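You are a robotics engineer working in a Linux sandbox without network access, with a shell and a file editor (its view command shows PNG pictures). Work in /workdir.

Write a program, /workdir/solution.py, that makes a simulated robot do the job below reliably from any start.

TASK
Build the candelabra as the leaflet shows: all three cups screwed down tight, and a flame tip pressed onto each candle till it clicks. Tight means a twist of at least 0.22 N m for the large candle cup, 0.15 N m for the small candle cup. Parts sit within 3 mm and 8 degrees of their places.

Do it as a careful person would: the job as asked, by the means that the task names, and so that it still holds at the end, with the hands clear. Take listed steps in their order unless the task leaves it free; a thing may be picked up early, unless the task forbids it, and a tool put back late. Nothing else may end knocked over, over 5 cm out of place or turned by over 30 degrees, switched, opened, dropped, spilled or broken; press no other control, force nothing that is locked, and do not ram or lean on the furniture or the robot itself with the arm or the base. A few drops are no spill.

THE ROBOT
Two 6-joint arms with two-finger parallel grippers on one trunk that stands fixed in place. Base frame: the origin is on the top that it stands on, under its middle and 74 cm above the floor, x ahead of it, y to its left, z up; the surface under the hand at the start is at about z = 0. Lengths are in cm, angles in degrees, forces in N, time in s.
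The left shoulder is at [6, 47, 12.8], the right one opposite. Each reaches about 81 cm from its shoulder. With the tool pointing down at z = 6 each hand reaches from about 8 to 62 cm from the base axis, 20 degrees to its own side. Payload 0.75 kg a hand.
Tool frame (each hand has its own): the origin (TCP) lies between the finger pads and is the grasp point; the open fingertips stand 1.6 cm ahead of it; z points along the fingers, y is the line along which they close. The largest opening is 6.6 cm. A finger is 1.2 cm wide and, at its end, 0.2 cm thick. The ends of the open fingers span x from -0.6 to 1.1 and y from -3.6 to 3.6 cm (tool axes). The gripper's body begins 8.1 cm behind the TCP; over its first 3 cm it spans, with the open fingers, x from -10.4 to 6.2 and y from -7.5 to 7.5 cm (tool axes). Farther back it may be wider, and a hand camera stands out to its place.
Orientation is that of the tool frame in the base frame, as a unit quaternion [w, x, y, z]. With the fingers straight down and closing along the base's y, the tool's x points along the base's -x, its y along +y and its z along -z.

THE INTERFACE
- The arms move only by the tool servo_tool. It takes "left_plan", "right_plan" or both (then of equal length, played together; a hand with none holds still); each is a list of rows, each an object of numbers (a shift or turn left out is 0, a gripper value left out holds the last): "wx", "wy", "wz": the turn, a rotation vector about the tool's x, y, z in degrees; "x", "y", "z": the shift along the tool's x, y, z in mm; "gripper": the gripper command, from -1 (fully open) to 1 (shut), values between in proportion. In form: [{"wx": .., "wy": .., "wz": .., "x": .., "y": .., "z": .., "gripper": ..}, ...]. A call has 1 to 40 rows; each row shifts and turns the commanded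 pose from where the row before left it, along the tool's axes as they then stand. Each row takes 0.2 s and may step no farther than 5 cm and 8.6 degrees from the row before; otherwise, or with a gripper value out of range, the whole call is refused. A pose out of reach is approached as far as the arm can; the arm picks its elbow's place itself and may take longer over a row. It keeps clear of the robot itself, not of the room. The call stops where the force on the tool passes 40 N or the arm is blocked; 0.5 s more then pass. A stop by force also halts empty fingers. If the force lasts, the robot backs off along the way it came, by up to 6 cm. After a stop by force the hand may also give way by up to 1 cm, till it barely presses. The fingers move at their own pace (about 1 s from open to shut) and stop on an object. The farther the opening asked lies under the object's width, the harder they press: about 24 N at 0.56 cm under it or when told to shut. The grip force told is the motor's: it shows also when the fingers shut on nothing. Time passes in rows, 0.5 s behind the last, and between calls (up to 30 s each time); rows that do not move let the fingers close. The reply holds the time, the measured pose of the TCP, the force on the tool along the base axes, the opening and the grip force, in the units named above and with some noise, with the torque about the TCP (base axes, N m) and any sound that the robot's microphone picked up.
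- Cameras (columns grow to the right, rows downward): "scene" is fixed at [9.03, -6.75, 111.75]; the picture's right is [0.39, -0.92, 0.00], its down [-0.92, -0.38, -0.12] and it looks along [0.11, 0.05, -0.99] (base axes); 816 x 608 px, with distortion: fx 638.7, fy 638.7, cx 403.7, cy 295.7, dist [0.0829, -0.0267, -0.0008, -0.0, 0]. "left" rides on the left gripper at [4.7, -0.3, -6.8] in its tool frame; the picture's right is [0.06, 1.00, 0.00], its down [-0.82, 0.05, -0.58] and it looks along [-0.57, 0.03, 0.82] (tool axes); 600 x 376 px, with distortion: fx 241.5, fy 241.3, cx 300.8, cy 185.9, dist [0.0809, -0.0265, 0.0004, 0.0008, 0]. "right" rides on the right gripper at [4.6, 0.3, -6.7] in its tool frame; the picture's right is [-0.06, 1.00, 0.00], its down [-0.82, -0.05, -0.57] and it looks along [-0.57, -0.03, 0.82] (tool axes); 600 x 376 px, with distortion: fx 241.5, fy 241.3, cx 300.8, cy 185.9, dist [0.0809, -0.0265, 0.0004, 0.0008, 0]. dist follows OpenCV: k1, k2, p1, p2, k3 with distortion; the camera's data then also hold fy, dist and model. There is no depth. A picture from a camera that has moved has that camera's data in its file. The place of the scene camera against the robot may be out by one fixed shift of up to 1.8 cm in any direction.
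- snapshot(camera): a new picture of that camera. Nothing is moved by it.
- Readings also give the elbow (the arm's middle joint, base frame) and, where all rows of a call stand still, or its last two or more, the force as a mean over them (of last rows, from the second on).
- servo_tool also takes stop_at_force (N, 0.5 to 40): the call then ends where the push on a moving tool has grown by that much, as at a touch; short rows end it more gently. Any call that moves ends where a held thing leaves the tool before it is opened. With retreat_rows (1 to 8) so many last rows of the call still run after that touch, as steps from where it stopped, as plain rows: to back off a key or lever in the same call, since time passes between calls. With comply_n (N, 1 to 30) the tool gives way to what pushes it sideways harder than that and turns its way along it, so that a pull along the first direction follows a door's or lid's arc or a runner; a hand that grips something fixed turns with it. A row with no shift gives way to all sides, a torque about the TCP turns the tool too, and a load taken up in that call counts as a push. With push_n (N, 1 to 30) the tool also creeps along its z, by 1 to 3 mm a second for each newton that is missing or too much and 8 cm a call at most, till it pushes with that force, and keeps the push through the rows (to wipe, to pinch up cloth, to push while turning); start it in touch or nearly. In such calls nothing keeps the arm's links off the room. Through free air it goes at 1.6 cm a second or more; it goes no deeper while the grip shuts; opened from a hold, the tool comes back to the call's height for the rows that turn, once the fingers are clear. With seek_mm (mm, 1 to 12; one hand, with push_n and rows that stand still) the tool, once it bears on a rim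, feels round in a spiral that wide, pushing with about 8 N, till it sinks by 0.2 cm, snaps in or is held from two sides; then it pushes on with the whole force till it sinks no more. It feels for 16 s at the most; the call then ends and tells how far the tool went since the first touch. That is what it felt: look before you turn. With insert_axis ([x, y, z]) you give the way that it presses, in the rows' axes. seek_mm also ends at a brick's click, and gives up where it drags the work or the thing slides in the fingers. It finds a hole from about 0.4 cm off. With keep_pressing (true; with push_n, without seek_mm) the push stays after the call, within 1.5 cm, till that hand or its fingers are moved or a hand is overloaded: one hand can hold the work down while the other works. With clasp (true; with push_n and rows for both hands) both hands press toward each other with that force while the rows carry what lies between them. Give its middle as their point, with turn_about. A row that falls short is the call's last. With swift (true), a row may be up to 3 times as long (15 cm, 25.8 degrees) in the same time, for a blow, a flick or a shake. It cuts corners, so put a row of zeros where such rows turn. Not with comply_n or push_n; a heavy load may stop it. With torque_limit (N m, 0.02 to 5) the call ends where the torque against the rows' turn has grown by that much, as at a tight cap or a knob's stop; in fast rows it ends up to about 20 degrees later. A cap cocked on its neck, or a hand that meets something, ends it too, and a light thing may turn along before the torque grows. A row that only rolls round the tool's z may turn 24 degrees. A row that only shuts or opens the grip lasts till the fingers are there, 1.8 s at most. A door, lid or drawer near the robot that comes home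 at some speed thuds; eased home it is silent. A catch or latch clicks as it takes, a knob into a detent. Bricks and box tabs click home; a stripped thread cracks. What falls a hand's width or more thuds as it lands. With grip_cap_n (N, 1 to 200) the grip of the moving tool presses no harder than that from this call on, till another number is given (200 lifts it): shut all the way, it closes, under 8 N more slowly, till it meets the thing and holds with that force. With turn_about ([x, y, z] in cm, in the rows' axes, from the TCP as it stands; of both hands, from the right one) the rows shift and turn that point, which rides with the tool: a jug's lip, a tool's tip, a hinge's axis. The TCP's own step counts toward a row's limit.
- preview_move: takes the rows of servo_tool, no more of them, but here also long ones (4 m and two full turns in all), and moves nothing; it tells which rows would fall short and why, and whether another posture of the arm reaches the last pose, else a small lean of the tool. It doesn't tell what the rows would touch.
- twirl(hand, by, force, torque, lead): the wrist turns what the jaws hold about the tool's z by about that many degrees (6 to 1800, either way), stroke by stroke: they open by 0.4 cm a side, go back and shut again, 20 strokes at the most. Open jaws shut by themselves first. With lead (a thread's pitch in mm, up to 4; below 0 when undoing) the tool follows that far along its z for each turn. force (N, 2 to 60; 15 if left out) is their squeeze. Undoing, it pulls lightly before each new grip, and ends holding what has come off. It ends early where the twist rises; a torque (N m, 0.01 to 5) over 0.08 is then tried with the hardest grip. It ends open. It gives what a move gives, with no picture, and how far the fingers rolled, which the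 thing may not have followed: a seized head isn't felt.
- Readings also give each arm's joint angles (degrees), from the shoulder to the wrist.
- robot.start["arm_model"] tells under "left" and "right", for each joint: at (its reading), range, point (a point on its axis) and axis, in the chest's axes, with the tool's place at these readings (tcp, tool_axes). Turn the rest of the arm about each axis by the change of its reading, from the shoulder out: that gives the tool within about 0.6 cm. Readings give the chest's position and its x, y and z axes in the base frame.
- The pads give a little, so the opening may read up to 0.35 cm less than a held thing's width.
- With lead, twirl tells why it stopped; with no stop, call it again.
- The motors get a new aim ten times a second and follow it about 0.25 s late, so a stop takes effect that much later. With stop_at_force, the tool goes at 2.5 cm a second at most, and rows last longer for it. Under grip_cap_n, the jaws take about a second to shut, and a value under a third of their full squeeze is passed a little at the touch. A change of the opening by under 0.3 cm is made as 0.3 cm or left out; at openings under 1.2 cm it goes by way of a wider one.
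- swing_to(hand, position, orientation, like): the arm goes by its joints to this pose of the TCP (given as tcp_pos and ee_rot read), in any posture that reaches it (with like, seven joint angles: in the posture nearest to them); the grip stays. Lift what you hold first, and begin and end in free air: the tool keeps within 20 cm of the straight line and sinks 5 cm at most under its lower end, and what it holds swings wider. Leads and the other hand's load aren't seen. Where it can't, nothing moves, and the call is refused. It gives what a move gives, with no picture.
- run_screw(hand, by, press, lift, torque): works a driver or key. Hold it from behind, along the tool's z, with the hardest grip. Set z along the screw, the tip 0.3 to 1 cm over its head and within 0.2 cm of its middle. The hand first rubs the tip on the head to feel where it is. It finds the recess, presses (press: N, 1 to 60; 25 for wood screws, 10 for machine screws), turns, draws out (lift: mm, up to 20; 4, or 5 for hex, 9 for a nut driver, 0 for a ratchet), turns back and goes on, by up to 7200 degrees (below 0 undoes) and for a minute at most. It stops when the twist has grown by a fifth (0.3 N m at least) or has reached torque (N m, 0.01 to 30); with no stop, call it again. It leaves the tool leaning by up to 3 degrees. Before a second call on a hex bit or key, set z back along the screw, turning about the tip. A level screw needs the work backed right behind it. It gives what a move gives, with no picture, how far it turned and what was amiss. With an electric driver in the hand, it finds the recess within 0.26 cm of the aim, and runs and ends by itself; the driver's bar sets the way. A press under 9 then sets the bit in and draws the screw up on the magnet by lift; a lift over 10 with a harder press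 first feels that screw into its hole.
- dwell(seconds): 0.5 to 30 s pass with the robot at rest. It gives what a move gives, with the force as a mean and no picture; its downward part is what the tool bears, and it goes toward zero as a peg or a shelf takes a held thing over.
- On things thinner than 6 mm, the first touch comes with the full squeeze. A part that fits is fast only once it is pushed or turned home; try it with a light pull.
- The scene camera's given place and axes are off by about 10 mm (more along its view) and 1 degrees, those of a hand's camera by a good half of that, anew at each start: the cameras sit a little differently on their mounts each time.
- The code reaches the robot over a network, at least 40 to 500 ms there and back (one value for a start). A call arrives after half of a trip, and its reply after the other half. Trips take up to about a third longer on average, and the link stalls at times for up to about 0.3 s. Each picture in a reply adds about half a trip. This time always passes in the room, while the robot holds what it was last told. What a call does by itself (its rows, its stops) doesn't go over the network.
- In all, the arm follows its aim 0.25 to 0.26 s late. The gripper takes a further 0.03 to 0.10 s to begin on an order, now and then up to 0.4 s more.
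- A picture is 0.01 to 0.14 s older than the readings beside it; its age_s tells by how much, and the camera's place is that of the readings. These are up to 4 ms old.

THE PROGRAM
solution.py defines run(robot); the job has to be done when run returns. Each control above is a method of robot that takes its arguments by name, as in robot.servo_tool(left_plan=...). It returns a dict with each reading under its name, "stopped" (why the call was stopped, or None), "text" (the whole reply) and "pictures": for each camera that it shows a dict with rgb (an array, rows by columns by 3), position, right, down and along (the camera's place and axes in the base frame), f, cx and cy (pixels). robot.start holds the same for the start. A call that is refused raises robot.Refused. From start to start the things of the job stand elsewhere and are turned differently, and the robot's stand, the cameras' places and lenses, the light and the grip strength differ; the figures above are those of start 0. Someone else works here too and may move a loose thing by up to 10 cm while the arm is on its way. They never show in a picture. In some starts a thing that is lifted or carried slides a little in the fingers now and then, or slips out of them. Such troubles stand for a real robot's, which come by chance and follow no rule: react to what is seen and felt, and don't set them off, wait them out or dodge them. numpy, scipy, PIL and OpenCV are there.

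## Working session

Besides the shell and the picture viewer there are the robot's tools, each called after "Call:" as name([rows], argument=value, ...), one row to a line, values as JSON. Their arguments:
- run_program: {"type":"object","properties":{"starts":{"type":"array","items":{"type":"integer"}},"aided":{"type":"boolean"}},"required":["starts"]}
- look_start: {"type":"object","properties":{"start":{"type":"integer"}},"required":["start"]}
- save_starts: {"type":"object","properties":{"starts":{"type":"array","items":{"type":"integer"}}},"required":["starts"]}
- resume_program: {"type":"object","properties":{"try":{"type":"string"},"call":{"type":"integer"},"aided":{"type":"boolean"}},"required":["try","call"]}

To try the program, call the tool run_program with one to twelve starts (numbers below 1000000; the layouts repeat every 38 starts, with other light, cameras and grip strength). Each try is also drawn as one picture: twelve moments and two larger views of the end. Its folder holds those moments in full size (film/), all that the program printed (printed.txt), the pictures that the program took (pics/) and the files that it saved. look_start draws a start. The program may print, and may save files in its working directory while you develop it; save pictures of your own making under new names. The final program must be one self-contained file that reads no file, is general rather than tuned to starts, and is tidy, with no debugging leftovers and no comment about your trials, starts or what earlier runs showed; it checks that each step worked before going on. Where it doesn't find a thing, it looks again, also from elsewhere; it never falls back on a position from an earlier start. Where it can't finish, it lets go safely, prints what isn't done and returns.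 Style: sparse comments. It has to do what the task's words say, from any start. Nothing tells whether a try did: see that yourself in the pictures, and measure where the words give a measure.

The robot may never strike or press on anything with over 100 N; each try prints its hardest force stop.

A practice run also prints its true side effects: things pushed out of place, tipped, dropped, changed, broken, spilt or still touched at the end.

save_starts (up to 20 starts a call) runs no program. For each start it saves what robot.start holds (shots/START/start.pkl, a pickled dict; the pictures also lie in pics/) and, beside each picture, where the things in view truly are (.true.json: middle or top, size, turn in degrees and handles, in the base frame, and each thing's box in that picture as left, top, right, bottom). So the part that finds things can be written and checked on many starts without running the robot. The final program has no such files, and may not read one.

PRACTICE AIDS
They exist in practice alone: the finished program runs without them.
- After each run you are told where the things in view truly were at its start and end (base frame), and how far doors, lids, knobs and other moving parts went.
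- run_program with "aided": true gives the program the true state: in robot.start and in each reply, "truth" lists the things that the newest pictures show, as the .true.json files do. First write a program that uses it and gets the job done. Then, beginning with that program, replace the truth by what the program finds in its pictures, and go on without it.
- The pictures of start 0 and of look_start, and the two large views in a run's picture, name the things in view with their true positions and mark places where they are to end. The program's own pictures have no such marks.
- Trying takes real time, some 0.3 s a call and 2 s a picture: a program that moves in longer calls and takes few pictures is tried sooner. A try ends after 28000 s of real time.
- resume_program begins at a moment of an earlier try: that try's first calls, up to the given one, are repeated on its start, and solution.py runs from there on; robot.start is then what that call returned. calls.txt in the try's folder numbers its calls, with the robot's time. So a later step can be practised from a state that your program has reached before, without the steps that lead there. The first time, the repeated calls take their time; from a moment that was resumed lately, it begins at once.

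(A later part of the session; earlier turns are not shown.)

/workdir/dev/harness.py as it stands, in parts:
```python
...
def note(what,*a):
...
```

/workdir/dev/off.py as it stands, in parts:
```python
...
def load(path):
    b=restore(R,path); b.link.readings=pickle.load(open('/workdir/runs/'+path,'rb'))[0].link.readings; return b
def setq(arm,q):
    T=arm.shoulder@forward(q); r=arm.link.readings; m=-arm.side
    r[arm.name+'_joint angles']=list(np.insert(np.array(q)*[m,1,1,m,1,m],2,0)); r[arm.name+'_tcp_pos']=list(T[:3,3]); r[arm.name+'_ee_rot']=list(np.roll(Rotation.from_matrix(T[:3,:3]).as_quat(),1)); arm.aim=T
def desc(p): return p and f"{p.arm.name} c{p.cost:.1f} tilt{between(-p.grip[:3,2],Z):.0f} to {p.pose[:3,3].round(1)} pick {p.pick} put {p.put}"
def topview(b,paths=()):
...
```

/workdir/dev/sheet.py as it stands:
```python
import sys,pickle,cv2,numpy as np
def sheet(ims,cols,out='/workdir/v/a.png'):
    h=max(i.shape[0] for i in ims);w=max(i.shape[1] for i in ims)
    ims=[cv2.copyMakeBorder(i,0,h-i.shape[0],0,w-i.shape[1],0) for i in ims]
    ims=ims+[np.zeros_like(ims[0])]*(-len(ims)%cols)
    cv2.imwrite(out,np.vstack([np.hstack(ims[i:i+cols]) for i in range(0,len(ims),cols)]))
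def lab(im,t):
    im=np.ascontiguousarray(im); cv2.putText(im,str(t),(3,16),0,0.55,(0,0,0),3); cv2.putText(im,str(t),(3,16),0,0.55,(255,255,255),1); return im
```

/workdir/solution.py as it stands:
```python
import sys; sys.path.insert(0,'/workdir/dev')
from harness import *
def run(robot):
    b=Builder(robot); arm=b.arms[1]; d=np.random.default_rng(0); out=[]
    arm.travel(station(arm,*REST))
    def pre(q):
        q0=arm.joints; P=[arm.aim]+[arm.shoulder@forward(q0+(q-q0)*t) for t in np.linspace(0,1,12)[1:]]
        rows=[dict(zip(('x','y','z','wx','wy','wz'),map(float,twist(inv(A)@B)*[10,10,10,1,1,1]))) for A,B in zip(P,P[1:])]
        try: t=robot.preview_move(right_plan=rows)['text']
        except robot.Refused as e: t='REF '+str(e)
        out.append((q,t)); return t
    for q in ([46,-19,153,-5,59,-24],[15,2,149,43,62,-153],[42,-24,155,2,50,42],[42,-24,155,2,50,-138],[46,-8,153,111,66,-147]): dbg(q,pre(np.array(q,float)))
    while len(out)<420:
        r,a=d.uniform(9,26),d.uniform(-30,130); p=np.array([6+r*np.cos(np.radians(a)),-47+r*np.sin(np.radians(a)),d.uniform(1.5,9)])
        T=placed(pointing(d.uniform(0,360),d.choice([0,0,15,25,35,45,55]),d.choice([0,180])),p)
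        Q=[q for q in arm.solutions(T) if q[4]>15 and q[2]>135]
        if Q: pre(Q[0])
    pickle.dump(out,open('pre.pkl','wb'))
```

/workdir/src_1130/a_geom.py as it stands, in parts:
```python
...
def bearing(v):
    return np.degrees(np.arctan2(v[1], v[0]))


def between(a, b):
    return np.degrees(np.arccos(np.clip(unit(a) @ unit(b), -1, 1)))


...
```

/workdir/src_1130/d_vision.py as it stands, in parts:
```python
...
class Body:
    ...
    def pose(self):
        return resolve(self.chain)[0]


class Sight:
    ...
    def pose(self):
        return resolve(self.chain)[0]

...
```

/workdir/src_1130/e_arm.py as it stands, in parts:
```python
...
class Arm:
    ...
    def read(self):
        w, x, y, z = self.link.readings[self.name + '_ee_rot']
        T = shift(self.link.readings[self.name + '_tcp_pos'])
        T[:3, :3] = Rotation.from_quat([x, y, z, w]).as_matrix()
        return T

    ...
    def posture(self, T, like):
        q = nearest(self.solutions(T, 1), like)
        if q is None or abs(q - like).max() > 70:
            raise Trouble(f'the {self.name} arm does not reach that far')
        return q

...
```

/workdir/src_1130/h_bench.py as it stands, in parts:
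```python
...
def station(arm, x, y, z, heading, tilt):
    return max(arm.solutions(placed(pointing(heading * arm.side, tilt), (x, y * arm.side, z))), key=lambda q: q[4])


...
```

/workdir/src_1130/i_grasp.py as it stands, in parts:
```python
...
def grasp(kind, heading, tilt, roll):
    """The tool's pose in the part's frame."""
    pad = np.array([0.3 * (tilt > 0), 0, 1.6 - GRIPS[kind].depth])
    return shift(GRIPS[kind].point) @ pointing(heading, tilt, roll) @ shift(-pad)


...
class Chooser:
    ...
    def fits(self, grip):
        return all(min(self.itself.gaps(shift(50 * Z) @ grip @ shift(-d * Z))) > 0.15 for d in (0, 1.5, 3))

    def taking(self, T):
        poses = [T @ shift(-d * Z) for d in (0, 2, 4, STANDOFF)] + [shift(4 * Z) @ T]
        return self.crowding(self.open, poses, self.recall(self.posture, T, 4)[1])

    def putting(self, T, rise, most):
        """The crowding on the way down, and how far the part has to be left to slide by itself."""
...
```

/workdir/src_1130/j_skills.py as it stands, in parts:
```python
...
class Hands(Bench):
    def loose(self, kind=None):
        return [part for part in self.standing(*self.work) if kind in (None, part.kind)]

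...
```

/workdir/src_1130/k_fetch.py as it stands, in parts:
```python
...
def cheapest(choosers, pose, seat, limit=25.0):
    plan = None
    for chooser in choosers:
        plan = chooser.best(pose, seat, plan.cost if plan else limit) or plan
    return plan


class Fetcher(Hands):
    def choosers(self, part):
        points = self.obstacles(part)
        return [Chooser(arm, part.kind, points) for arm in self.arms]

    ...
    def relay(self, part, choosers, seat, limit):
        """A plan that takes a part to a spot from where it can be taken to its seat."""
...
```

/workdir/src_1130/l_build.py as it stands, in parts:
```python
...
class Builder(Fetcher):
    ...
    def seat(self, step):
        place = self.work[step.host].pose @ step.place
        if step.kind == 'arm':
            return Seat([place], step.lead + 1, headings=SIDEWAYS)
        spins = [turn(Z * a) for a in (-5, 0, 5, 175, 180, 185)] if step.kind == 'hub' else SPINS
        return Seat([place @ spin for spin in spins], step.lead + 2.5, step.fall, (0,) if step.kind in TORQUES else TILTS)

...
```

```bash
cd /workdir; cat src/d_vision.py dev/harness.py dev/off.py dev/whole.py dev/core.py dev/ed.py dev/lg.sh dev/show.py
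```

```text
# ---------------------------------------------------------------- fitting shapes to pictures

FINE = 4


class Var:
    """An uncertain link in a chain of poses: its value, and the spread about where it began."""

    def __init__(self, T=np.eye(4), shift_spread=0.0, turn_spread=0.0):
        self.T = self.prior = T
        self.spread = np.r_[np.ones(3) * shift_spread, np.ones(3) * turn_spread]


@contextlib.contextmanager
def spreads(links, factor):
    """Lets these links be that much looser for a while."""
    before = [var.spread for var in links]
    for var in links:
        var.spread = var.spread * factor
    try:
        yield
    finally:
        for var, spread in zip(links, before):
            var.spread = spread


def resolve(chain):
    T, links = np.eye(4), []
    for link in chain:
        T = T @ (link.T if isinstance(link, Var) else link)
        if isinstance(link, Var) and link.spread.any():
            links.append((link, T))
    return T, links


class Body:
    """Shapes, each at its offset, at the end of a chain of poses. With a margin it only hides others."""

    def __init__(self, shapes, chain, margin=None):
        self.shapes, self.chain, self.margin = shapes, chain, margin

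    @property
    def pose(self):
        return resolve(self.chain)[0]


class Sight:
    """A picture, the chain that leads to its camera, and the bodies to look for in it."""

    def __init__(self, picture, chain, bodies=()):
        self.chain, self.bodies, self.rgb = chain, list(bodies), picture['rgb']
        self.focal = np.array([picture['f'], picture.get('fy', picture['f'])])
        self.centre = np.array([picture['cx'], picture['cy']])
        self.lens = np.array(picture.get('dist', np.zeros(5)), float)
        self.size = np.array(self.rgb.shape[1::-1])
        self.smooth = cv2.GaussianBlur(self.rgb.astype(np.float32), (0, 0), 0.6)

    @property
    def pose(self):
        return resolve(self.chain)[0]

    def project(self, points, camera=None):
        Q = apply(inv(self.pose if camera is None else camera), points)
        x, y = np.moveaxis(Q[..., :2] / np.maximum(Q[..., 2:], 1e-3), -1, 0)
        r2 = np.minimum(x * x + y * y, 2.6)
        k1, k2, p1, p2, k3 = self.lens
        k = 1 + r2 * (k1 + r2 * (k2 + r2 * k3))
        return np.stack([x * k + 2 * p1 * x * y + p2 * (r2 + 2 * x * x),
                         y * k + p1 * (r2 + 2 * y * y) + 2 * p2 * x * y], -1) * self.focal + self.centre

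    def rays(self, pixels):
        pixels = np.asarray(pixels, float)
        K = np.array([[self.focal[0], 0, self.centre[0]], [0, self.focal[1], self.centre[1]], Z])
        flat = cv2.undistortPointsIter(pixels.reshape(-1, 1, 2), K, self.lens, None, None, (3, 20, 1e-7))
        return unit(np.insert(flat.reshape(pixels.shape), 2, 1, -1)) @ self.pose[:3, :3].T

    def on_plane(self, pixels, height):
        eye, rays = self.pose[:3, 3], self.rays(pixels)
        return eye + rays * (height - eye[2]) / np.minimum(rays[..., 2:], -0.02)

    def inside(self, pixels, border=3):
        return ((pixels > border) & (pixels < self.size - 1 - border)).all(-1)

    def sees(self, points):
        camera = self.pose
        seen = self.inside(self.project(points, camera)) & (unit(points - camera[:3, 3]) @ camera[:3, 2] > 0.4)
        seen[seen] = ~self.hidden(points[seen], [body for body in self.bodies if body.margin is not None])
        return seen

    def showing(self, bodies):
        view = copy.copy(self)
        view.bodies = self.bodies + list(bodies)
        return view

    def hidden(self, points, bodies):
        eye = self.pose[:3, 3]
        out = np.zeros(len(points), bool)
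        for body in bodies:
            T = body.pose
            for shape, offset in body.shapes:
                back = inv(T @ offset)
                extra = () if body.margin is None or not isinstance(shape, Hull) else (body.margin,)
                out[~out] = shape.hides(apply(back, points[~out]), apply(back, eye), *extra)
        return out

    def outline(self, body, others=None, spacing=2.5):
        """The body's edges that can be seen, in its own frame, each followed by its tone."""
        T, camera = body.pose, self.pose
        rows = []
        for shape, offset in body.shapes:
            eye = apply(inv(T @ offset), camera[:3, 3])
            E = shape.edges(eye, spacing * norm(eye - shape.cloud.mean(0)) / self.focal[0])
            rows.append(np.column_stack([apply(offset, E[:, :3]), E[:, 3:6] @ offset[:3, :3].T,
                                         E[:, 6:9] @ offset[:3, :3].T, E[:, 9], np.tile(shape.tone, (len(E), 1))]))
        E = np.vstack(rows)
        P = apply(T, E[:, :3])
        keep = self.inside(self.project(P, camera)) & ((P - camera[:3, 3]) @ camera[:3, 2] > 1)
        keep[keep] = ~self.hidden(P[keep], self.bodies if others is None else [body, *others])
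        return E[keep]

    def trace(self, T, E):
        """Places, pixels, outward normals in the picture, and pixels gained per cm, of edges at pose T."""
        P = apply(T, E[:, :3])
        pixels = self.project(P[:, None] + np.vstack([np.zeros(3), np.eye(3) * 0.01]))
        slope = (pixels[:, 1:] - pixels[:, :1]) * 100
        tangent, outward = (np.einsum('ni,nij->nj', E[:, k:k + 3] @ T[:3, :3].T, slope) for k in (3, 6))
        normal = unit(tangent[:, ::-1] * [1, -1])
        normal *= np.where((normal * outward).sum(1) < 0, -1, 1)[:, None]
        return P, pixels[:, 0], normal, np.einsum('nij,nj->ni', slope, normal)

    def measure(self, pixels, normal, reach, tones):
        """Offset to the nearest clear edge along each normal, and how far to trust it.

        A wide search takes only edges with the right tone on their inner side.
        """
        t = np.arange(-reach - 1, reach + 1.01, 0.5)
        colour = sample(self.smooth, pixels[:, None] + normal[:, None] * t[:, None], cv2.INTER_CUBIC)
        step, t = norm((colour[:, 2:] - colour[:, :-2]) * [0.7, 0.8, 1.3], axis=2), t[1:-1]
        if reach > FINE:
            level = np.einsum('ntc,nc->nt', np.log(colour.clip(0) + 8), tones)
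            step = np.where(tones.any(1, keepdims=True), (level[:, :-2] - level[:, 2:]).clip(0), step / 2)
        peak = np.zeros_like(step)
        peak[:, 1:-1] = (step[:, 1:-1] >= step[:, 2:]) & (step[:, 1:-1] > step[:, :-2])
        i = np.arange(len(step))
        j = (peak * np.minimum(step, 30) * np.exp(-(t / reach) ** 2)).argmax(1).clip(1, len(t) - 2)
        a, b, c = step[i, j - 1], step[i, j], step[i, j + 1]
        offset = t[j] + 0.25 * (a - c) / np.minimum(a - 2 * b + c, -1e-6) * peak[i, j]
        return offset, ((b - 3) / 10).clip(0, 1) * peak[i, j]


def sample(image, pixels, mode=cv2.INTER_LINEAR):
    pixels = pixels.astype(np.float32)
    return cv2.remap(image, pixels[..., 0], pixels[..., 1], mode, borderMode=cv2.BORDER_REPLICATE)


class Fit:
    """Moves every free link until the bodies' edges lie on the edges in the sights."""

    def __init__(self, sights, reaches=(6, 4, 3, 2, 1.5, 1.5)):
        self.pairs = [(s, b) for s in sights for b in s.bodies if b.margin is None]
        self.columns = {}
        for sight, body in self.pairs:
            for var, _ in resolve(sight.chain)[1] + resolve(body.chain)[1]:
                self.columns.setdefault(var, 6 * len(self.columns))
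        self.size = 6 * len(self.columns)
        spread = np.concatenate([var.spread for var in self.columns])
        self.stiffness = np.maximum(spread, 1e-5) ** -2.0
        for k, reach in enumerate(reaches):
            if k % 3 == 0:
                self.edges = [s.outline(b) for s, b in self.pairs]
            self.improve(reach)

    def lever(self, chain, points, gains):
        J = np.zeros((len(points), self.size))
        for var, T in resolve(chain)[1]:
            k = self.columns.get(var)
            if k is not None:
                J[:, k:k + 3] += gains @ T[:3, :3]
                J[:, k + 3:k + 6] += np.radians(np.cross(points - T[:3, 3], gains) @ T[:3, :3])
        return J

    def improve(self, reach):
        blocks = []
        for (sight, body), E in zip(self.pairs, self.edges):
            if len(E):
                P, pixels, normal, gains = sight.trace(body.pose, E)
                offset, trust = sight.measure(pixels, normal, reach, E[:, 10:])
                worth = np.maximum(E[:, 9], 0.4 * (reach <= FINE))
                J = self.lever(body.chain, P, gains) - self.lever(sight.chain, P, gains)
                used = np.flatnonzero(J.any(0))
                blocks.append((sight, body, J[:, used], used, offset, trust * worth, worth))
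        pull = -np.concatenate([twist(inv(var.prior) @ var.T) for var in self.columns]) * self.stiffness
        step = np.zeros(self.size)
        for k in range(4):
            H, g = np.diag(self.stiffness), pull.copy()
            for _, _, J, used, offset, trust, _ in blocks:
                weight = trust / (1 + ((offset - J @ step[used]) / (0.3 * reach)) ** 2) ** (1 if k else 0.5)
                weight = weight / (0.6 * reach) ** 2
                H[np.ix_(used, used)] += J.T @ (J * weight[:, None])
                g[used] += J.T @ (weight * offset)
            step = np.linalg.solve(H, g)
        for var, k in self.columns.items():
            var.T = var.T @ motion(step[k:k + 6])
        self.information = H
        self.hits = [(s, b, (trust * (abs(offset - J @ step[used]) < 0.7)).sum(), most.sum())
                     for s, b, J, used, offset, trust, most in blocks]

    def score(self, *bodies):
        """The share of the expected edges that were found."""
        rows = [(h, n) for _, body, h, n in self.hits if body in bodies or not bodies]
        return sum(h for h, _ in rows) / (sum(n for _, n in rows) + 5)

    def doubt(self, chain, other, point):
        """Standard deviations along x, y and z of a point on one chain against another chain."""
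        P = np.tile(point, (3, 1))
        J = self.lever(chain, P, np.eye(3)) - self.lever(other, P, np.eye(3))
        return np.sqrt(np.diag(J @ np.linalg.solve(self.information, J.T)))
import sys; sys.path.insert(0,'/workdir/dev')
from core import *
import resource,core,traceback,io
LOG=[]; STATE=dict(truth=None,n=0,k=0,keep=True); DBG=open('debug.txt','w',buffering=1)
def dbg(*a): print(f"#{STATE['n']}",*[round(float(x),2) if isinstance(x,(float,np.floating)) else x for x in a],file=DBG)
_call=Link.call
def call(self,name,**k):
    r=_call(self,name,**k); STATE['n']+=1
    if r.get('truth'): STATE['truth']=r['truth']
    if r['stopped']: dbg('STOP',name,r['stopped'])
    for key in r:
        if 'sound' in key or 'heard' in key: dbg('SOUND',key,r[key])
    STATE['last']=r
    if name=='snapshot' and STATE['keep']: LOG.append(dict(n=STATE['n'],cam=k['camera'],pic=r['pictures'][k['camera']],state={a:b for a,b in self.readings.items() if a not in('pictures','text','truth')},truth=r.get('truth')))
    return r
Link.call=call
def save(robot): pickle.dump(dict(start=robot.start,log=LOG),open('log.pkl','wb'))
def pic(name,ims):
    sheet(ims,min(3,len(ims)),f"n{STATE['n']:04d}_{name.replace(' ','_')}.jpg")
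def truth(kind,near=None):
    T=[t for t in STATE['truth'] or [] if KIND.get(t['name'])==kind]
    if near is not None: T.sort(key=lambda t:norm(t['centre']-near))
    return [(t['centre'],t['yaw'],t.get('tilt')) for t in T]
def dump(tag,views):
    if any(k in tag for k in STATE.get('dump',())):
        with open(f"v{STATE['n']:04d}_{tag.replace(' ','_')}.pkl",'wb') as f: Packer(f).dump(views)
def note(what,*a):
    if what=='resight':
        kind,score,sight,part=a; dump('see_'+kind,[sight.showing([part.body()])]); dbg(what,kind,score,part.centre,'tilt',between(part.pose[:3,2],Z),truth(kind,part.centre)[:1]); pic('see_'+kind,[overlay(sight,[part.body()],k=1,box=(0,0,600,376))])
    elif what=='hold':
        arm,score,view,d,swing=a; H=STATE.setdefault('holds',[]); H.append((score,d,overlay(view,k=1.5,box=(0,0,600,376)),view))
        if swing>1:
            best=max(H,key=first); dbg(what,arm.held.kind,np.array([h[0] for h in H]),'open',arm.opening,best[1]); pic('hold_'+arm.held.kind,[best[2]]); dump('hold_'+arm.held.kind,[best[3]]); H.clear()
    elif what=='gauge':
        arm,fit,views,host,point,links,work=a
        dbg(what,' '.join(f'{p.kind[:1]}{p.kind[6:7]}{fit.score(b)*100:.0f}' for p,b in work.items()),'foot',twist(inv(host.chain[0].prior)@host.chain[0].T),*(['held',[round(float(fit.score(v.bodies[-1])),2) for v in views],twist(inv(links[0].prior)@links[0].T),'doubt',10*fit.doubt(host.chain,views[0].hand+links,point)] if links else []))
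        dump('gauge_'+(arm.held.kind if links else 'work'),views); pic('gauge_'+(arm.held.kind if links else 'work'),[overlay(v,k=1.5,box=(0,0,600,376)) for v in views])
    elif what=='travel':
        if abs(a[0].joints-a[1]).max()>4: dbg('TRAVEL',len(a)>2,a[0].joints,a[1])
    elif what=='creep':
        arm,goal,point,way,d=a
        if STATE.get('creep') is True or (arm.held and arm.held.kind in STATE.get('creep',()) and arm.way_out and way[2]<-.6):
            gap,ang=arm.error(goal,point); l=gap@way; dbg('  c',d,l,(10*(gap-l*way))[:2].round(1),ang.round(1),arm.link.readings[arm.name+'_force'][2])
    elif what=='plan':
        part,p,direct=a; dbg('PLAN',part.kind,part.centre,p.arm.name,direct,'cost',p.cost,'tilt',between(-p.grip[:3,2],Z),'fall',p.fall,p.pose[:3,3],p.pick.round() if p.pick is not None else None,p.put.round())
    elif what=='entered':
        arm,d=a; dbg(what,d,truth(arm.held.kind,arm.pose[:3,3])[:1],truth('foot'))
    elif what=='confirm':
        part,score,e=a; dbg('CONFIRM',part.kind,score,e,part.centre,truth(part.kind,part.centre)[:1],truth('foot'))
    elif what=='braced':
        arm,c,T,q=a; dbg(what,arm.name,c,q.round(),'tilt',between(T[:3,2],-Z),'err',*arm.error(T,1.6*Z),arm.link.readings[arm.name+'_force'],truth('foot'))
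    elif what=='fine': arm,n=a; dbg('  f',arm.joints[5],arm.torque,n,[t[1:] for t in truth(arm.held.kind,arm.pose[:3,3])[:1]+truth('foot')+truth('hub')])
    elif what=='reply': brief(a[0])
    elif what=='checkpoint':
        if a[1]=='survey':
            save(a[0].link.robot); LOG.clear(); STATE['keep']=False; dbg('SURVEY missing',a[0].missing(),[(p.kind,p.centre) for p in a[0].parts if p.kind in ('foot','arm')])
        checkpoint(a[0],'survey' if a[1]=='survey' else str(len(a[0].work)-1))
    elif what=='trouble': dbg('TROUBLE',a[1],'|',' < '.join(f.name for f in traceback.extract_tb(a[1].__traceback__)[::-1]))
    elif what=='found':
        dbg('FOUND',a[0],'missing',a[1]); dump('found',a[2]) if STATE.get('lost',0)<4 and (a[0] or a[1]) else 0; STATE['lost']=STATE.get('lost',0)+bool(a[0] or a[1]); pic('found',[overlay(s,[p.body() for p in a[3]],k=1,box=(0,0,600,376)) for s in a[2][-6:]])
    else: dbg(what,*a)
core.note=note
def checkpoint(b,name):
    b.link.call('dwell',seconds=.5); link=b.link; r=link.robot; rd=link.readings; link.robot=None; link.readings={k:v for k,v in rd.items() if k!='pictures'}
    pickle.dump((b,STATE['n']),open(f'ck_{name}.pkl','wb')); link.robot=r; link.readings=rd; dbg('CHECKPOINT',name,'cpu',time.process_time(),'t',rd['time'],time.strftime('%H:%M'),'MB',resource.getrusage(0).ru_maxrss//1024)
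def restore(robot,path):
    b,STATE['n']=pickle.load(open('/workdir/runs/'+path,'rb')); b.link.robot=robot; b.link.readings=robot.start; STATE['truth']=robot.start.get('truth'); b.__class__=Builder
    if b.work and b.work[0].chain[1][2,3]==-15:
        v=b.work[0].chain[0]; v.T=v.prior=v.T@shift(-3*Z); v.spread=np.array([.4,.4,.15,.5,.5,2]); b.work[0].chain[1][2,3]=-12; b.site=shift(-12*Z)@level(v.T)
        if len(b.work)>3: h=b.work[3].chain[-1]; h.spread[5]=0; h.prior=placed(aligned(h.T,Z),h.prior[:3,3])
    for p in b.parts: p.__dict__.setdefault('fast',False)
    return b
_route=Space.route
def route(self,goal,*a,**k):
    t=time.process_time()
    try: return _route(self,goal,*a,**k)
    except Trouble:
        link=self.arm.link; r=link.robot; link.robot=None; pickle.dump((self,goal),open(f"route_{STATE['n']}.pkl",'wb')); link.robot=r; raise
    finally:
        if time.process_time()-t>3: dbg('slow route',time.process_time()-t)
Space.route=route
def brief(r,*more):
    dbg('REPLY',r['stopped'],{k:v for k,v in r.items() if not k.startswith(('left_','right_','chest')) and 'joints allow' not in k and k not in('text','truth','pictures','stopped')},*[(k,r[k]) for k in more])

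def build(b,first=0,last=18):
    for n in range(first,last+1):
        b.attempt(b.fit,n) if n else b.attempt(b.prepare)
        checkpoint(b,str(n))
import sys,os; sys.path.insert(0,'/workdir/dev'); os.chdir('/tmp')
from harness import *
import harness
class R:
    start={}
    class Refused(Exception): pass
    def preview_move(**k): return {'text':'every row is in reach','stopped':None}
def load(path):
    b=restore(R,path); b.link.readings=pickle.load(open('/workdir/runs/'+path,'rb'))[0].link.readings; return b
def setq(arm,q):
    T=arm.shoulder@forward(q); r=arm.link.readings; m=-arm.side
    r[arm.name+'_joint angles']=list(np.insert(np.array(q)*[m,1,1,m,1,m],2,0)); r[arm.name+'_tcp_pos']=list(T[:3,3]); r[arm.name+'_ee_rot']=list(np.roll(Rotation.from_matrix(T[:3,:3]).as_quat(),1)); arm.aim=T
def desc(p): return p and f"{p.arm.name} c{p.cost:.1f} tilt{between(-p.grip[:3,2],Z):.0f} to {p.pose[:3,3].round(1)} pick {p.pick} put {p.put}"
def topview(b,paths=()):
    k=7; im=np.full((90*k,140*k,3),30,np.uint8)
    def px(p): return int((70-p[1])*k),int((80-p[0])*k)
    for p in b.fixed: cv2.circle(im,px(p),2,(int(min(255,70+p[2]*12)),)*3,-1)
    for q in b.parts:
        for p in q.cloud(): cv2.circle(im,px(p),1,(0,160,255),-1)
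    for P in paths:
        for p in P: cv2.circle(im,px(p),2,(0,255,0),-1)
    cv2.imwrite('/workdir/v/a.png',im)
import sys; sys.path.insert(0,'/workdir/dev')
import harness
def run(robot):
    harness.STATE.update(creep=('arm','flame','candle'),dump=('found','gauge_small pan','gauge_flame'))
    try: harness.run(robot)
    except Exception: harness.dbg(harness.traceback.format_exc()); print('crashed')
import glob,os,sys
os.environ.setdefault('OPENBLAS_NUM_THREADS','1')
for _f in sorted(glob.glob('/workdir/src/[a-z]_*.py')):
    exec(compile(open(_f).read(),_f,'exec'),globals())
import pickle,time
from sheet import sheet,lab
np.set_printoptions(precision=2,suppress=True,linewidth=220)
def campose(pic):
    u,_,vt=np.linalg.svd(np.column_stack([pic['right'],pic['down'],pic['along']])); T=shift(pic['position']); T[:3,:3]=u@vt; return T
def readpose(st,h):
    q=st[h+'_ee_rot']; T=shift(st[h+'_tcp_pos']); T[:3,:3]=Rotation.from_quat([q[1],q[2],q[3],q[0]]).as_matrix(); return T
COL=[(255,0,0),(0,255,0),(255,0,255),(255,255,0),(0,0,255),(255,255,255)]*9
def overlay(s,bodies=None,k=3,box=None,pad=15,gamma=1,size=None):
    bodies=[b for b in s.bodies if b.margin is None] if bodies is None else bodies
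    U=[s.project(apply(b.pose,s.outline(b,None if b in s.bodies else s.bodies)[:,:3])) for b in bodies]; A=np.vstack(U+[np.zeros((0,2))]); w,h=s.size
    if box is None and not len(A): box=(0,0,w,h)
    x0,y0,x1,y1=box or (int(max(0,A[:,0].min()-pad)),int(max(0,A[:,1].min()-pad)),int(min(w,A[:,0].max()+pad)),int(min(h,A[:,1].max()+pad)))
    if size: k=size/max(x1-x0,y1-y0)
    im=cv2.resize((255*(s.rgb[y0:y1,x0:x1,::-1]/255.)**gamma).astype(np.uint8),None,fx=k,fy=k,interpolation=cv2.INTER_CUBIC)
    for u,c in zip(U,COL):
        for x,y in ((u-[x0,y0]+.5)*k-.5): cv2.circle(im,(int(round(x)),int(round(y))),1 if k>2.2 else 0,c,-1)
    return im
KIND={'candelabra foot':'foot','vase column':'vase','column bead':'bead','arm hub':'hub','upper column':'upper column','large drip pan':'large pan','small drip pan':'small pan','battery candle':'candle','large candle cup':'large cup','small candle cup':'small cup','flame tip':'flame','candle arm':'arm'}

class Packer(pickle.Pickler):
    def persistent_id(self,o):
        if isinstance(o,Arm): return ('arm',o.name,None if o.table is None else tuple(o.table))
        if isinstance(o,list):
            for k,v in SHAPES.items():
                if v is o: return ('shape',k)
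        if isinstance(o,np.ndarray) and o.ndim==3 and o.shape[0]>300:
            return ('img',cv2.imencode('.png',o)[1].tobytes()) if o.dtype==np.uint8 else ('none',)
class Unpacker(pickle.Unpickler):
    def persistent_load(self,p):
        if p[0]=='arm': return type('A',(),dict(name=p[1],table=np.array(p[2])))
        if p[0]=='shape': return SHAPES[p[1]]
        if p[0]=='img': return cv2.imdecode(np.frombuffer(p[1],np.uint8),1)
def views(pattern):
    out=[]
    for f in sorted(glob.glob('/workdir/runs/'+pattern)):
        V=Unpacker(open(f,'rb')).load()
        for v in V: v.smooth=cv2.GaussianBlur(v.rgb.astype(np.float32),(0,0),.6); v.file=f
        out.append(V)
    return out
def sub(f,a,b,n=1):
    import glob
    f=glob.glob(f'/workdir/src/{f}_*.py')[0] if len(f)==1 else f
    s=open(f).read(); assert a in s,(f,a); open(f,'w').write(s.replace(a,b,n))
def cut(f,a,b,new):
    import glob
    f=glob.glob(f'/workdir/src/{f}_*.py')[0] if len(f)==1 else f
    s=open(f).read(); i=s.index(a); j=s.index(b,i+1) if b else len(s); open(f,'w').write(s[:i]+new+s[j:])
#!/bin/bash
# lg.sh RUN from to [width]
awk -F'[# ]' -v a=$2 -v b=$3 '$2>=a && $2<=b' /workdir/runs/$1/debug.txt | sed -E 's/array//g; s/np.float64//g; s/ +/ /g; s/\[ /[/g; s/ \]/]/g; s/[()]//g; s/servo_tool stopped in //; s/; the commanded pose is now the measured one//' | cut -c1-${4:-220}
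import sys,glob; sys.path.insert(0,'/workdir/dev')
from sheet import *
fs=[f for p in sys.argv[2:] for f in sorted(glob.glob(f'/workdir/runs/{sys.argv[1]}/n*{p}*.jpg'))]
ims=[]
for f in fs:
    im=cv2.imread(f); k=420/im.shape[0]; ims.append(lab(cv2.resize(im,None,fx=k,fy=k,interpolation=cv2.INTER_AREA),f.split('/')[-1]))
rows=[[]]
for im in ims:
    if sum(i.shape[1] for i in rows[-1])+im.shape[1]>1900 and rows[-1]: rows.append([])
    rows[-1].append(im)
sheet([np.hstack(r) for r in rows],1)
```

```bash
cd /workdir; ls runs | grep 042; for s in 43 58 65; do echo == $s; grep -E '^#[0-9]+   f' runs/042_start$s/debug.txt | sed -E 's/array//g; s/np.float64//g; s/ +/ /g; s/[()]//g' | awk '{print}' | cut -c1-120 | head -60; done | head -120; df -h /workdir | tail -1
```

```text
042_start42
042_start43
042_start48
042_start56
042_start58
042_start61
042_start65
042_start70
042_start72
042_start74
== 43
#588 f 15.9 0.32 0.39 [137.0, 0, 68.0, 0, -162.0, 0]
#589 f 17.7 0.34 0.39 [135.0, 0, 68.0, 0, -162.0, 0]
#590 f 19.8 0.37 0.39 [133.0, 0, 68.0, 0, -162.0, 0]
#591 f 21.8 0.39 0.39 [131.0, 0, 68.0, 0, -162.0, 0]
#592 f 23.8 0.44 0.39 [129.0, 0, 68.0, 0, -162.0, 0]
#593 f 25.5 0.42 0.39 [128.0, 0, 68.0, 0, -162.0, 0]
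#594 f 27.3 0.48 0.39 [126.0, 0, 68.0, 0, -162.0, 0]
#595 f 29.5 0.54 0.39 [124.0, 0, 68.0, 0, -162.0, 0]
#596 f 31.3 0.53 0.39 [122.0, 0, 68.0, 0, -162.0, 0]
#597 f 33.2 0.57 0.39 [120.0, 0, 68.0, 0, -162.0, 0]
#598 f 35.3 0.63 0.39 [118.0, 0, 68.0, 0, -162.0, 0]
#1086 f -142.2 0.16 0.29 [-145.0, 1, 69.0, 0, -161.0, 0]
#1087 f -140.5 0.21 0.29 [-147.0, 1, 69.0, 0, -161.0, 0]
#1088 f -138.9 0.4 0.29 [-148.0, 1, 69.0, 0, -161.0, 0]
#1089 f -136.9 0.48 0.29 [-149.0, 1, 69.0, 0, -161.0, 0]
#1090 f -135.1 0.48 0.29 [-150.0, 1, 69.0, 0, -161.0, 0]
#1202 f 58.0 0.38 0.29 [-126.0, 0, 69.0, 0, -162.0, 0]
#1203 f 59.7 0.46 0.29 [-128.0, 0, 69.0, 0, -162.0, 0]
#1204 f 62.0 0.5 0.29 [-130.0, 1, 69.0, 0, -162.0, 0]
== 58
#555 f -98.4 0.35 0.35 [-32.0, 0, -45.0, 0, -158.0, 0]
#556 f -96.4 0.4 0.35 [-34.0, 0, -45.0, 0, -158.0, 0]
#557 f -94.3 0.29 0.35 [-35.0, 0, -45.0, 0, -159.0, 0]
#558 f -92.4 0.4 0.35 [-35.0, 0, -45.0, 0, -159.0, 0]
#559 f -90.3 0.45 0.35 [-36.0, 0, -45.0, 0, -159.0, 0]
#560 f -88.4 0.44 0.35 [-38.0, 0, -45.0, 0, -159.0, 0]
#561 f -86.6 0.47 0.35 [-39.0, 0, -45.0, 0, -159.0, 0]
#562 f -84.2 0.47 0.35 [-41.0, 0, -45.0, 0, -159.0, 0]
#563 f -82.4 0.5 0.35 [-42.0, 0, -45.0, 0, -159.0, 0]
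#564 f -80.7 0.53 0.35 [-43.0, 0, -45.0, 0, -159.0, 0]
#975 f -142.6 0.11 0.28 [102.0, 1, -44.0, 0, -158.0, 0]
#976 f -141.0 0.43 0.28 [100.0, 1, -44.0, 0, -158.0, 0]
#977 f -139.2 0.48 0.28 [99.0, 1, -44.0, 0, -158.0, 0]
#1083 f 11.8 0.16 0.28 [-24.0, 0, -45.0, 0, -159.0, 0]
#1084 f 14.0 0.31 0.28 [-26.0, 1, -45.0, 0, -159.0, 0]
#1085 f 15.9 0.36 0.28 [-28.0, 1, -45.0, 0, -159.0, 0]
#1086 f 17.6 0.34 0.28 [-30.0, 1, -45.0, 0, -159.0, 0]
#1087 f 19.6 0.4 0.28 [-32.0, 1, -45.0, 0, -159.0, 0]
#1088 f 21.3 0.43 0.28 [-33.0, 1, -45.0, 0, -159.0, 0]
#1089 f 23.7 0.46 0.28 [-35.0, 1, -45.0, 0, -159.0, 0]
== 65
#519 f -77.8 0.42 0.33 [2.0, 0, -169.0, 0, -19.0, 0]
#520 f -75.9 0.51 0.33 [2.0, 0, -169.0, 0, -19.0, 0]
#521 f -74.1 0.51 0.33 [0.0, 0, -169.0, 0, -19.0, 0]
#942 f 133.3 0.31 0.26 [-65.0, 1, -170.0, 0, -20.0, 0]
#943 f 135.2 0.38 0.26 [-67.0, 1, -170.0, 0, -20.0, 0]
#944 f 137.1 0.47 0.26 [-68.0, 1, -170.0, 0, -20.0, 0]
#945 f 139.1 0.48 0.26 [-69.0, 1, -170.0, 0, -20.0, 0]
#1093 f -107.1 0.23 0.27 [147.0, 1, -170.0, 0, -20.0, 0]
#1094 f -105.3 0.3 0.27 [145.0, 1, -170.0, 0, -20.0, 0]
#1095 f -103.6 0.33 0.27 [143.0, 1, -170.0, 0, -20.0, 0]
#1096 f -101.4 0.37 0.27 [141.0, 1, -170.0, 0, -20.0, 0]
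#1097 f -99.8 0.41 0.27 [140.0, 1, -170.0, 0, -20.0, 0]
#1098 f -97.4 0.35 0.27 [139.0, 1, -170.0, 0, -20.0, 0]
#1099 f -95.8 0.39 0.27 [139.0, 1, -170.0, 0, -20.0, 0]
#1100 f -93.2 0.31 0.27 [139.0, 0, -170.0, 0, -20.0, 0]
#1101 f -91.6 0.37 0.27 [139.0, 1, -170.0, 0, -20.0, 0]
#1102 f -89.3 0.39 0.27 [138.0, 1, -170.0, 0, -20.0, 0]
#1103 f -87.6 0.39 0.27 [138.0, 1, -170.0, 0, -20.0, 0]
#1104 f -85.5 0.42 0.27 [137.0, 1, -170.0, 0, -20.0, 0]
#1105 f -83.6 0.48 0.27 [136.0, 1, -170.0, 0, -20.0, 0]
/dev/vda        252G  5.3G   76G   7% /
```

View /workdir/start0/pics/000_scene.png

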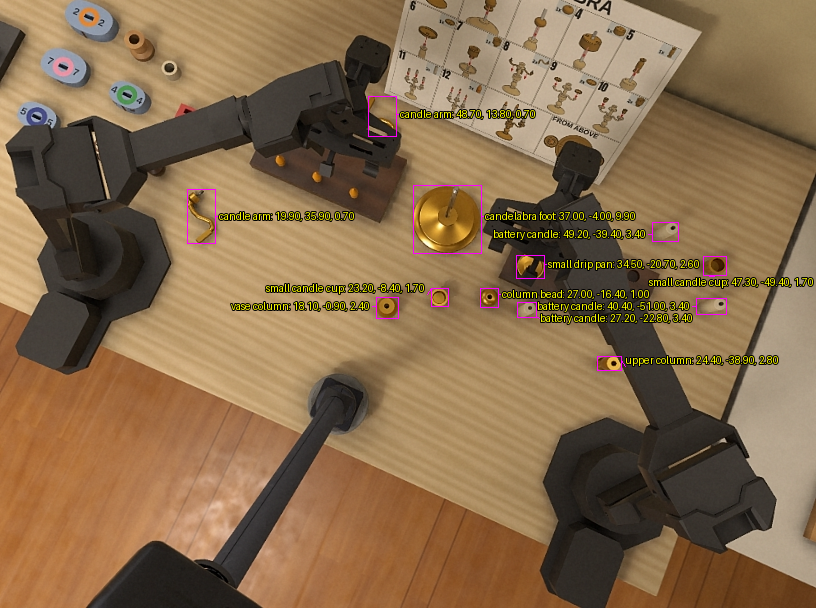

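```bash
cd /workdir; cat > dev/make.py <<'E'
import glob,re,ast,sys
out=[]
for f in sorted(glob.glob('/workdir/src/[a-z]_*.py')):
    lines=[]
    for l in open(f).read().rstrip('\n').split('\n'):
        m=re.match(r"(\s*)note\('(reply|peg)', (arm\.press\(.*\)|measure\(.*\))\)$",l)
        if m: lines.append(m[1]+m[3])
        elif not re.match(r'\s*note\(',l): lines.append(l)
    out.append('\n'.join(lines))
s='\n\n\n'.join(out)+'\n'
assert 'note(' not in s
ast.parse(s)
open(sys.argv[1] if len(sys.argv)>1 else '/workdir/solution.py','w').write(s); print(len(s.split('\n')),'lines', max(map(len,s.split('\n'))))
E
python3 dev/make.py /tmp/sol_test.py; python3 -m pyflakes /tmp/sol_test.py 2>&1 | head -20
cat > /tmp/a.py <<'E'
exec(open('/workdir/dev/off.py').read())
b=load('042_start70/ck_17.pkl')
print(b.site[:3,3], bearing(b.site[:,0]), [(p.kind,p.centre) for p in b.loose()])
for a in b.arms: setq(a,station(a,*REST))
step=STEPS[17]; seat=b.seat(step); part=b.loose('flame')[0]
print(seat.poses[0][:3,3])
for c in b.choosers(part):
    rows=[]
    for tilt in TILTS:
        best=(np.inf,)
        for h in range(0,360,15):
            for roll in (0,180):
                T=seat.poses[0]@grasp('flame',h,tilt,roll)
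                s,q=c.posture(T,seat.rise)
                if s<25:
                    p=c.putting(T,seat.rise,0)[0]
                    if s+p<best[0]: best=(s+p,s,p,h,roll,q)
        tk=(np.inf,)
        for h in range(0,360,15):
            for roll in (0,180):
                T=part.pose@grasp('flame',h,tilt,roll)
                s,q=c.posture(T,4)
                if s<25 and s+c.taking(T)<tk[0]: tk=(s+c.taking(T),s,h,roll)
        print(c.arm.name,tilt,'put',best,'take',tk, c.fits(grasp('flame',0,tilt,0)),c.fits(grasp('flame',0,tilt,180)))
t=time.time(); ch=b.choosers(part); print(desc(cheapest(ch,part.pose,seat)),desc(b.relay(part,ch,seat,25)),time.time()-t)
topview(b)
E
python3 /tmp/a.py; dev/lg.sh 042_start70 1 99999 | grep -E 'PLAN (flame|candle)|TROUBLE|site' | cut -c1-200
```

```text
2136 lines 134
python3.13: No module named pyflakes
[19.32 -9.02  0.  ] 16.35730669985217 [('flame', array([31.66, 26.87,  1.5 ]))]
[19.45 -8.97 26.41]
left 0 put (inf,) take (inf,) True True
left 15 put (inf,) take (inf,) True True
left 25 put (inf,) take (inf,) True True
left 35 put (np.float64(1.2327828138407029), np.float64(0.3769034562138353), np.float64(0.8558793576268675), 225, 0, array([-77.02,  20.8 ,  57.45,  -0.83,  66.29,  -2.76])) take (inf,) True True
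left 45 put (np.float64(0.8775791803675512), np.float64(3.704872436525686e-05), np.float64(0.877542131643186), 225, 0, array([-77.29,  13.59,  72.67,   0.61,  48.33,  -4.06])) take (inf,) True True
left 55 put (np.float64(0.8748397835611633), np.float64(0.00122522382743466), np.float64(0.8736145597337287), 225, 0, array([-77.55,   8.76,  84.68,   3.5 ,  31.27,  -6.85])) take (inf,) True True
left 65 put (np.float64(1.3203857899263762), np.float64(0.2730171935018214), np.float64(1.047368596424555), 240, 0, array([-84.75,   8.42,  91.14,  52.25,  29.04, -62.21])) take (inf,) True True
left 80 put (np.float64(1.980076679110651), np.float64(1.0083047447819997), np.float64(0.9717719343286513), 195, 0, array([ -62.87,   11.36,   97.53, -100.41,   39.82,  109.08])) take (inf,) True True
right 0 put (np.float64(2.413120887520758), np.float64(1.7623832413401124), np.float64(0.6507376461806456), 195, 180, array([ 68.98,   9.94,  65.74,   2.82, 106.09,  -6.2 ])) take (inf,) True True
right 15 put (np.float64(0.6966482348898102), np.float64(0.0016265248837706847), np.float64(0.6950217100060395), 345, 180, array([  72.71,   -1.13,   81.44,   -4.03,   88.06, -152.88])) take (inf,) True True
right 25 put (np.float64(0.7672578667492868), np.float64(0.003987746313291561), np.float64(0.7632701204359952), 15, 0, array([67.31, -7.9 , 91.15,  6.31, 73.78, -8.32])) take (inf,) True True
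right 35 put (np.float64(0.8706062480542057), np.float64(0.007566625942120862), np.float64(0.8630396221120848), 15, 0, array([ 66.47, -14.12, 100.86,   8.7 ,  60.52, -10.36])) take (inf,) True True
right 45 put (np.float64(0.8722147742006278), np.float64(0.015691108595004784), np.float64(0.856523665605623), 15, 0, array([ 65.56, -19.48, 110.13,  12.53,  47.  , -13.88])) take (inf,) True True
right 55 put (np.float64(0.9952269308520042), np.float64(0.03917911780114165), np.float64(0.9560478130508625), 15, 0, array([ 64.65, -23.74, 118.93,  19.79,  33.24, -20.88])) take (inf,) True True
right 65 put (np.float64(1.2559517572234378), np.float64(0.44365251923046656), np.float64(0.8122992379929713), 30, 0, array([ 52.54, -22.35, 124.01,  66.61,  40.08, -76.35])) take (inf,) True True
right 80 put (np.float64(1.5214461128350654), np.float64(0.6519836034461515), np.float64(0.8694625093889138), 75, 0, array([  38.8 ,    5.52,  105.16,   80.75,   94.46, -111.27])) take (inf,) True True
None None 7.0379111766815186
#50 site [19. -8. 0.] [13.52 -16.82 0.] ['vase']
#1178 PLAN candle [19.11 -32.47 3.36] right True cost 0.89 tilt 25.0 fall 0.0 [26.84 -6.25 17.34] [63. -6. 138. -15. 70. 149.] [51. 13. 77. 27. 85. -76.]
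#1234 PLAN candle [44.12 -22.36 3.36] right True cost 0.84 tilt 25.0 fall 0.0 [11.36 -12.28 17.25] [36. 13. 112. -15. 34. 34.] [81. -18. 114. 1. 61. 1.]
#1311 PLAN candle [32.61 0.55 3.36] left True cost 1.38 tilt 35.0 fall 0.0 [19.36 -9.31 20.24] [-47. 39. 72. -40. 71. 102.] [-77. 20. 65. -1. 59. -3.]
#1373 PLAN flame [31.88 12.73 3.7] left True cost 2.08 tilt 35.0 fall 0.0 [26.9 -6.21 23.53] [-69. 20. 107. 40. 57. -108.] [-68. 19. 66. -4. 59. 2.]
#1435 PLAN flame [31.73 19.81 3.7] left True cost 2.71 tilt 35.0 fall 0.0 [11.67 -11.91 23.53] [-63. 25. 101. 27. 77. 46.] [-81. 23. 60. -14. 63. -159.]
#1498 TROUBLE neither hand can take the flame to its place | fetch < bring < fit < attempt
#1507 TROUBLE neither hand can take the flame to its place | fetch < bring < fit < attempt
#1513 TROUBLE neither hand can take the flame to its place | fetch < bring < fit < attempt
#1519 TROUBLE neither hand can take the flame to its place | fetch < bring < fit < attempt
#1525 TROUBLE neither hand can take the flame to its place | fetch < bring < fit < attempt
#1531 TROUBLE neither hand can take the flame to its place | fetch < bring < fit < attempt
```

```bash
cd /workdir; dev/lg.sh 042_start70 1 99999 | grep -E 'flame' | grep -vE '  c |gauge|hold' | cut -c1-260 | head -40; ls runs/042_start70 | grep -v '^n' | head -50; ls runs/042_start70 | grep found
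```

```text
#1373 PLAN flame [31.88 12.73 3.7] left True cost 2.08 tilt 35.0 fall 0.0 [26.9 -6.21 23.53] [-69. 20. 107. 40. 57. -108.] [-68. 19. 66. -4. 59. 2.]
#1375 resight flame 0.83 [31.89 12.85 3.7] tilt 0.02 []
#1379 resight flame 0.85 [31.95 12.84 3.7] tilt 0.01 []
#1434 CONFIRM flame 0.7 [-0. -0. 0.01 0.35 -0.9 0.] [26.97 -6.01 25.05] [] [[18.9, -9.3, 9.9], -107.0, 0]
#1435 PLAN flame [31.73 19.81 3.7] left True cost 2.71 tilt 35.0 fall 0.0 [11.67 -11.91 23.53] [-63. 25. 101. 27. 77. 46.] [-81. 23. 60. -14. 63. -159.]
#1439 resight flame 0.78 [31.67 20.01 3.7] tilt 0.02 []
#1443 resight flame 0.8 [31.7 20.07 3.7] tilt 0.01 []
#1497 CONFIRM flame 0.79 [0.01 0.01 -0.05 0.2 -0.17 0.] [11.64 -12.07 24.99] [] [[18.9, -9.2, 9.9], -107.0, 0]
#1498 TROUBLE neither hand can take the flame to its place | fetch < bring < fit < attempt
#1507 TROUBLE neither hand can take the flame to its place | fetch < bring < fit < attempt
#1513 TROUBLE neither hand can take the flame to its place | fetch < bring < fit < attempt
#1519 TROUBLE neither hand can take the flame to its place | fetch < bring < fit < attempt
#1525 TROUBLE neither hand can take the flame to its place | fetch < bring < fit < attempt
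#1531 TROUBLE neither hand can take the flame to its place | fetch < bring < fit < attempt
calls.txt
ck_0.pkl
ck_1.pkl
ck_10.pkl
ck_11.pkl
ck_12.pkl
ck_13.pkl
ck_14.pkl
ck_15.pkl
ck_16.pkl
ck_17.pkl
ck_2.pkl
ck_3.pkl
ck_4.pkl
ck_5.pkl
ck_6.pkl
ck_7.pkl
ck_8.pkl
ck_9.pkl
ck_survey.pkl
debug.txt
film
film.png
log.pkl
pics
printed.txt
solution.py
v0828_gauge_small_pan.pkl
v0893_gauge_small_pan.pkl
v1409_gauge_flame.pkl
v1472_gauge_flame.pkl
n1507_found.jpg
n1513_found.jpg
n1519_found.jpg
n1525_found.jpg
n1531_found.jpg
```

View /workdir/v/a.png

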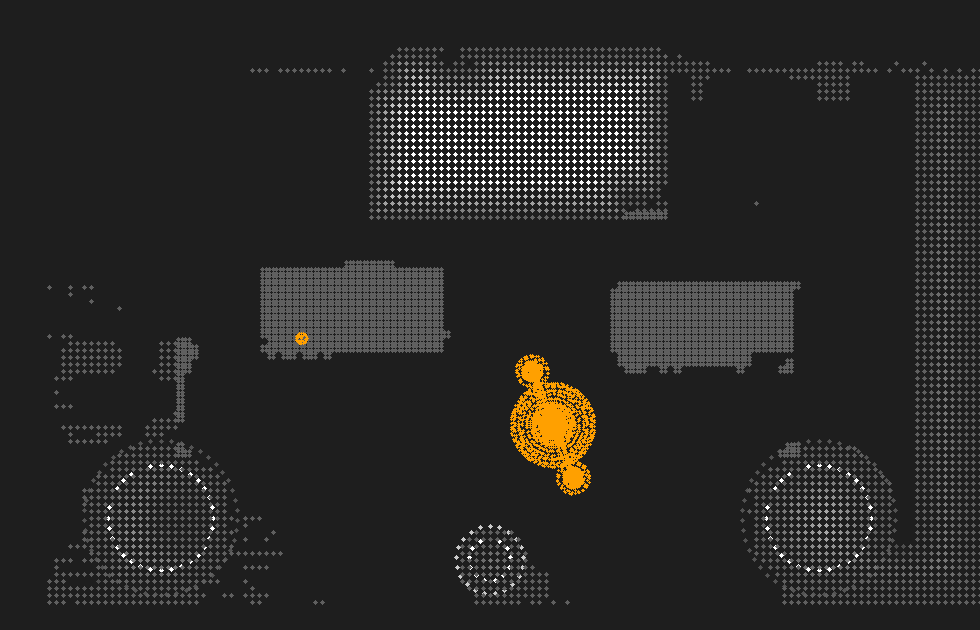

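```bash
cd /workdir; cat > /tmp/a.py <<'E'
exec(open('/workdir/dev/off.py').read())
for k in ['survey','0','5','10','16','17']:
    b=load(f'042_start70/ck_{k}.pkl'); print(k,[(p.centre,round(between(p.pose[:3,2],Z))) for p in b.loose('flame')])
E
python3 /tmp/a.py; dev/lg.sh 042_start70 1 99999 | grep -E 'review|FOUND|SURVEY' | cut -c1-260 | head -20;  python3 dev/show.py 042_start70 1507_found
```

```text
survey [(array([31.88, 12.73,  3.7 ]), 0), (array([31.66, 26.87,  1.5 ]), 0), (array([31.73, 19.81,  3.7 ]), 0)]
0 [(array([31.88, 12.73,  3.7 ]), 0), (array([31.66, 26.87,  1.5 ]), 0), (array([31.73, 19.81,  3.7 ]), 0)]
5 [(array([31.88, 12.73,  3.7 ]), 0), (array([31.66, 26.87,  1.5 ]), 0), (array([31.73, 19.81,  3.7 ]), 0)]
10 [(array([31.88, 12.73,  3.7 ]), 0), (array([31.66, 26.87,  1.5 ]), 0), (array([31.73, 19.81,  3.7 ]), 0)]
16 [(array([31.66, 26.87,  1.5 ]), 0), (array([31.73, 19.81,  3.7 ]), 0)]
17 [(array([31.66, 26.87,  1.5 ]), 0)]
#49 SURVEY missing [] ['foot', [13.52, -16.82, 9.85], 'arm', [13.77, 30.53, 0.79], 'arm', [39.42, 18.07, 3.07]]
#1507 FOUND [] missing []
#1513 FOUND [] missing []
#1519 FOUND [] missing []
#1525 FOUND [] missing []
#1531 FOUND [] missing []
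```

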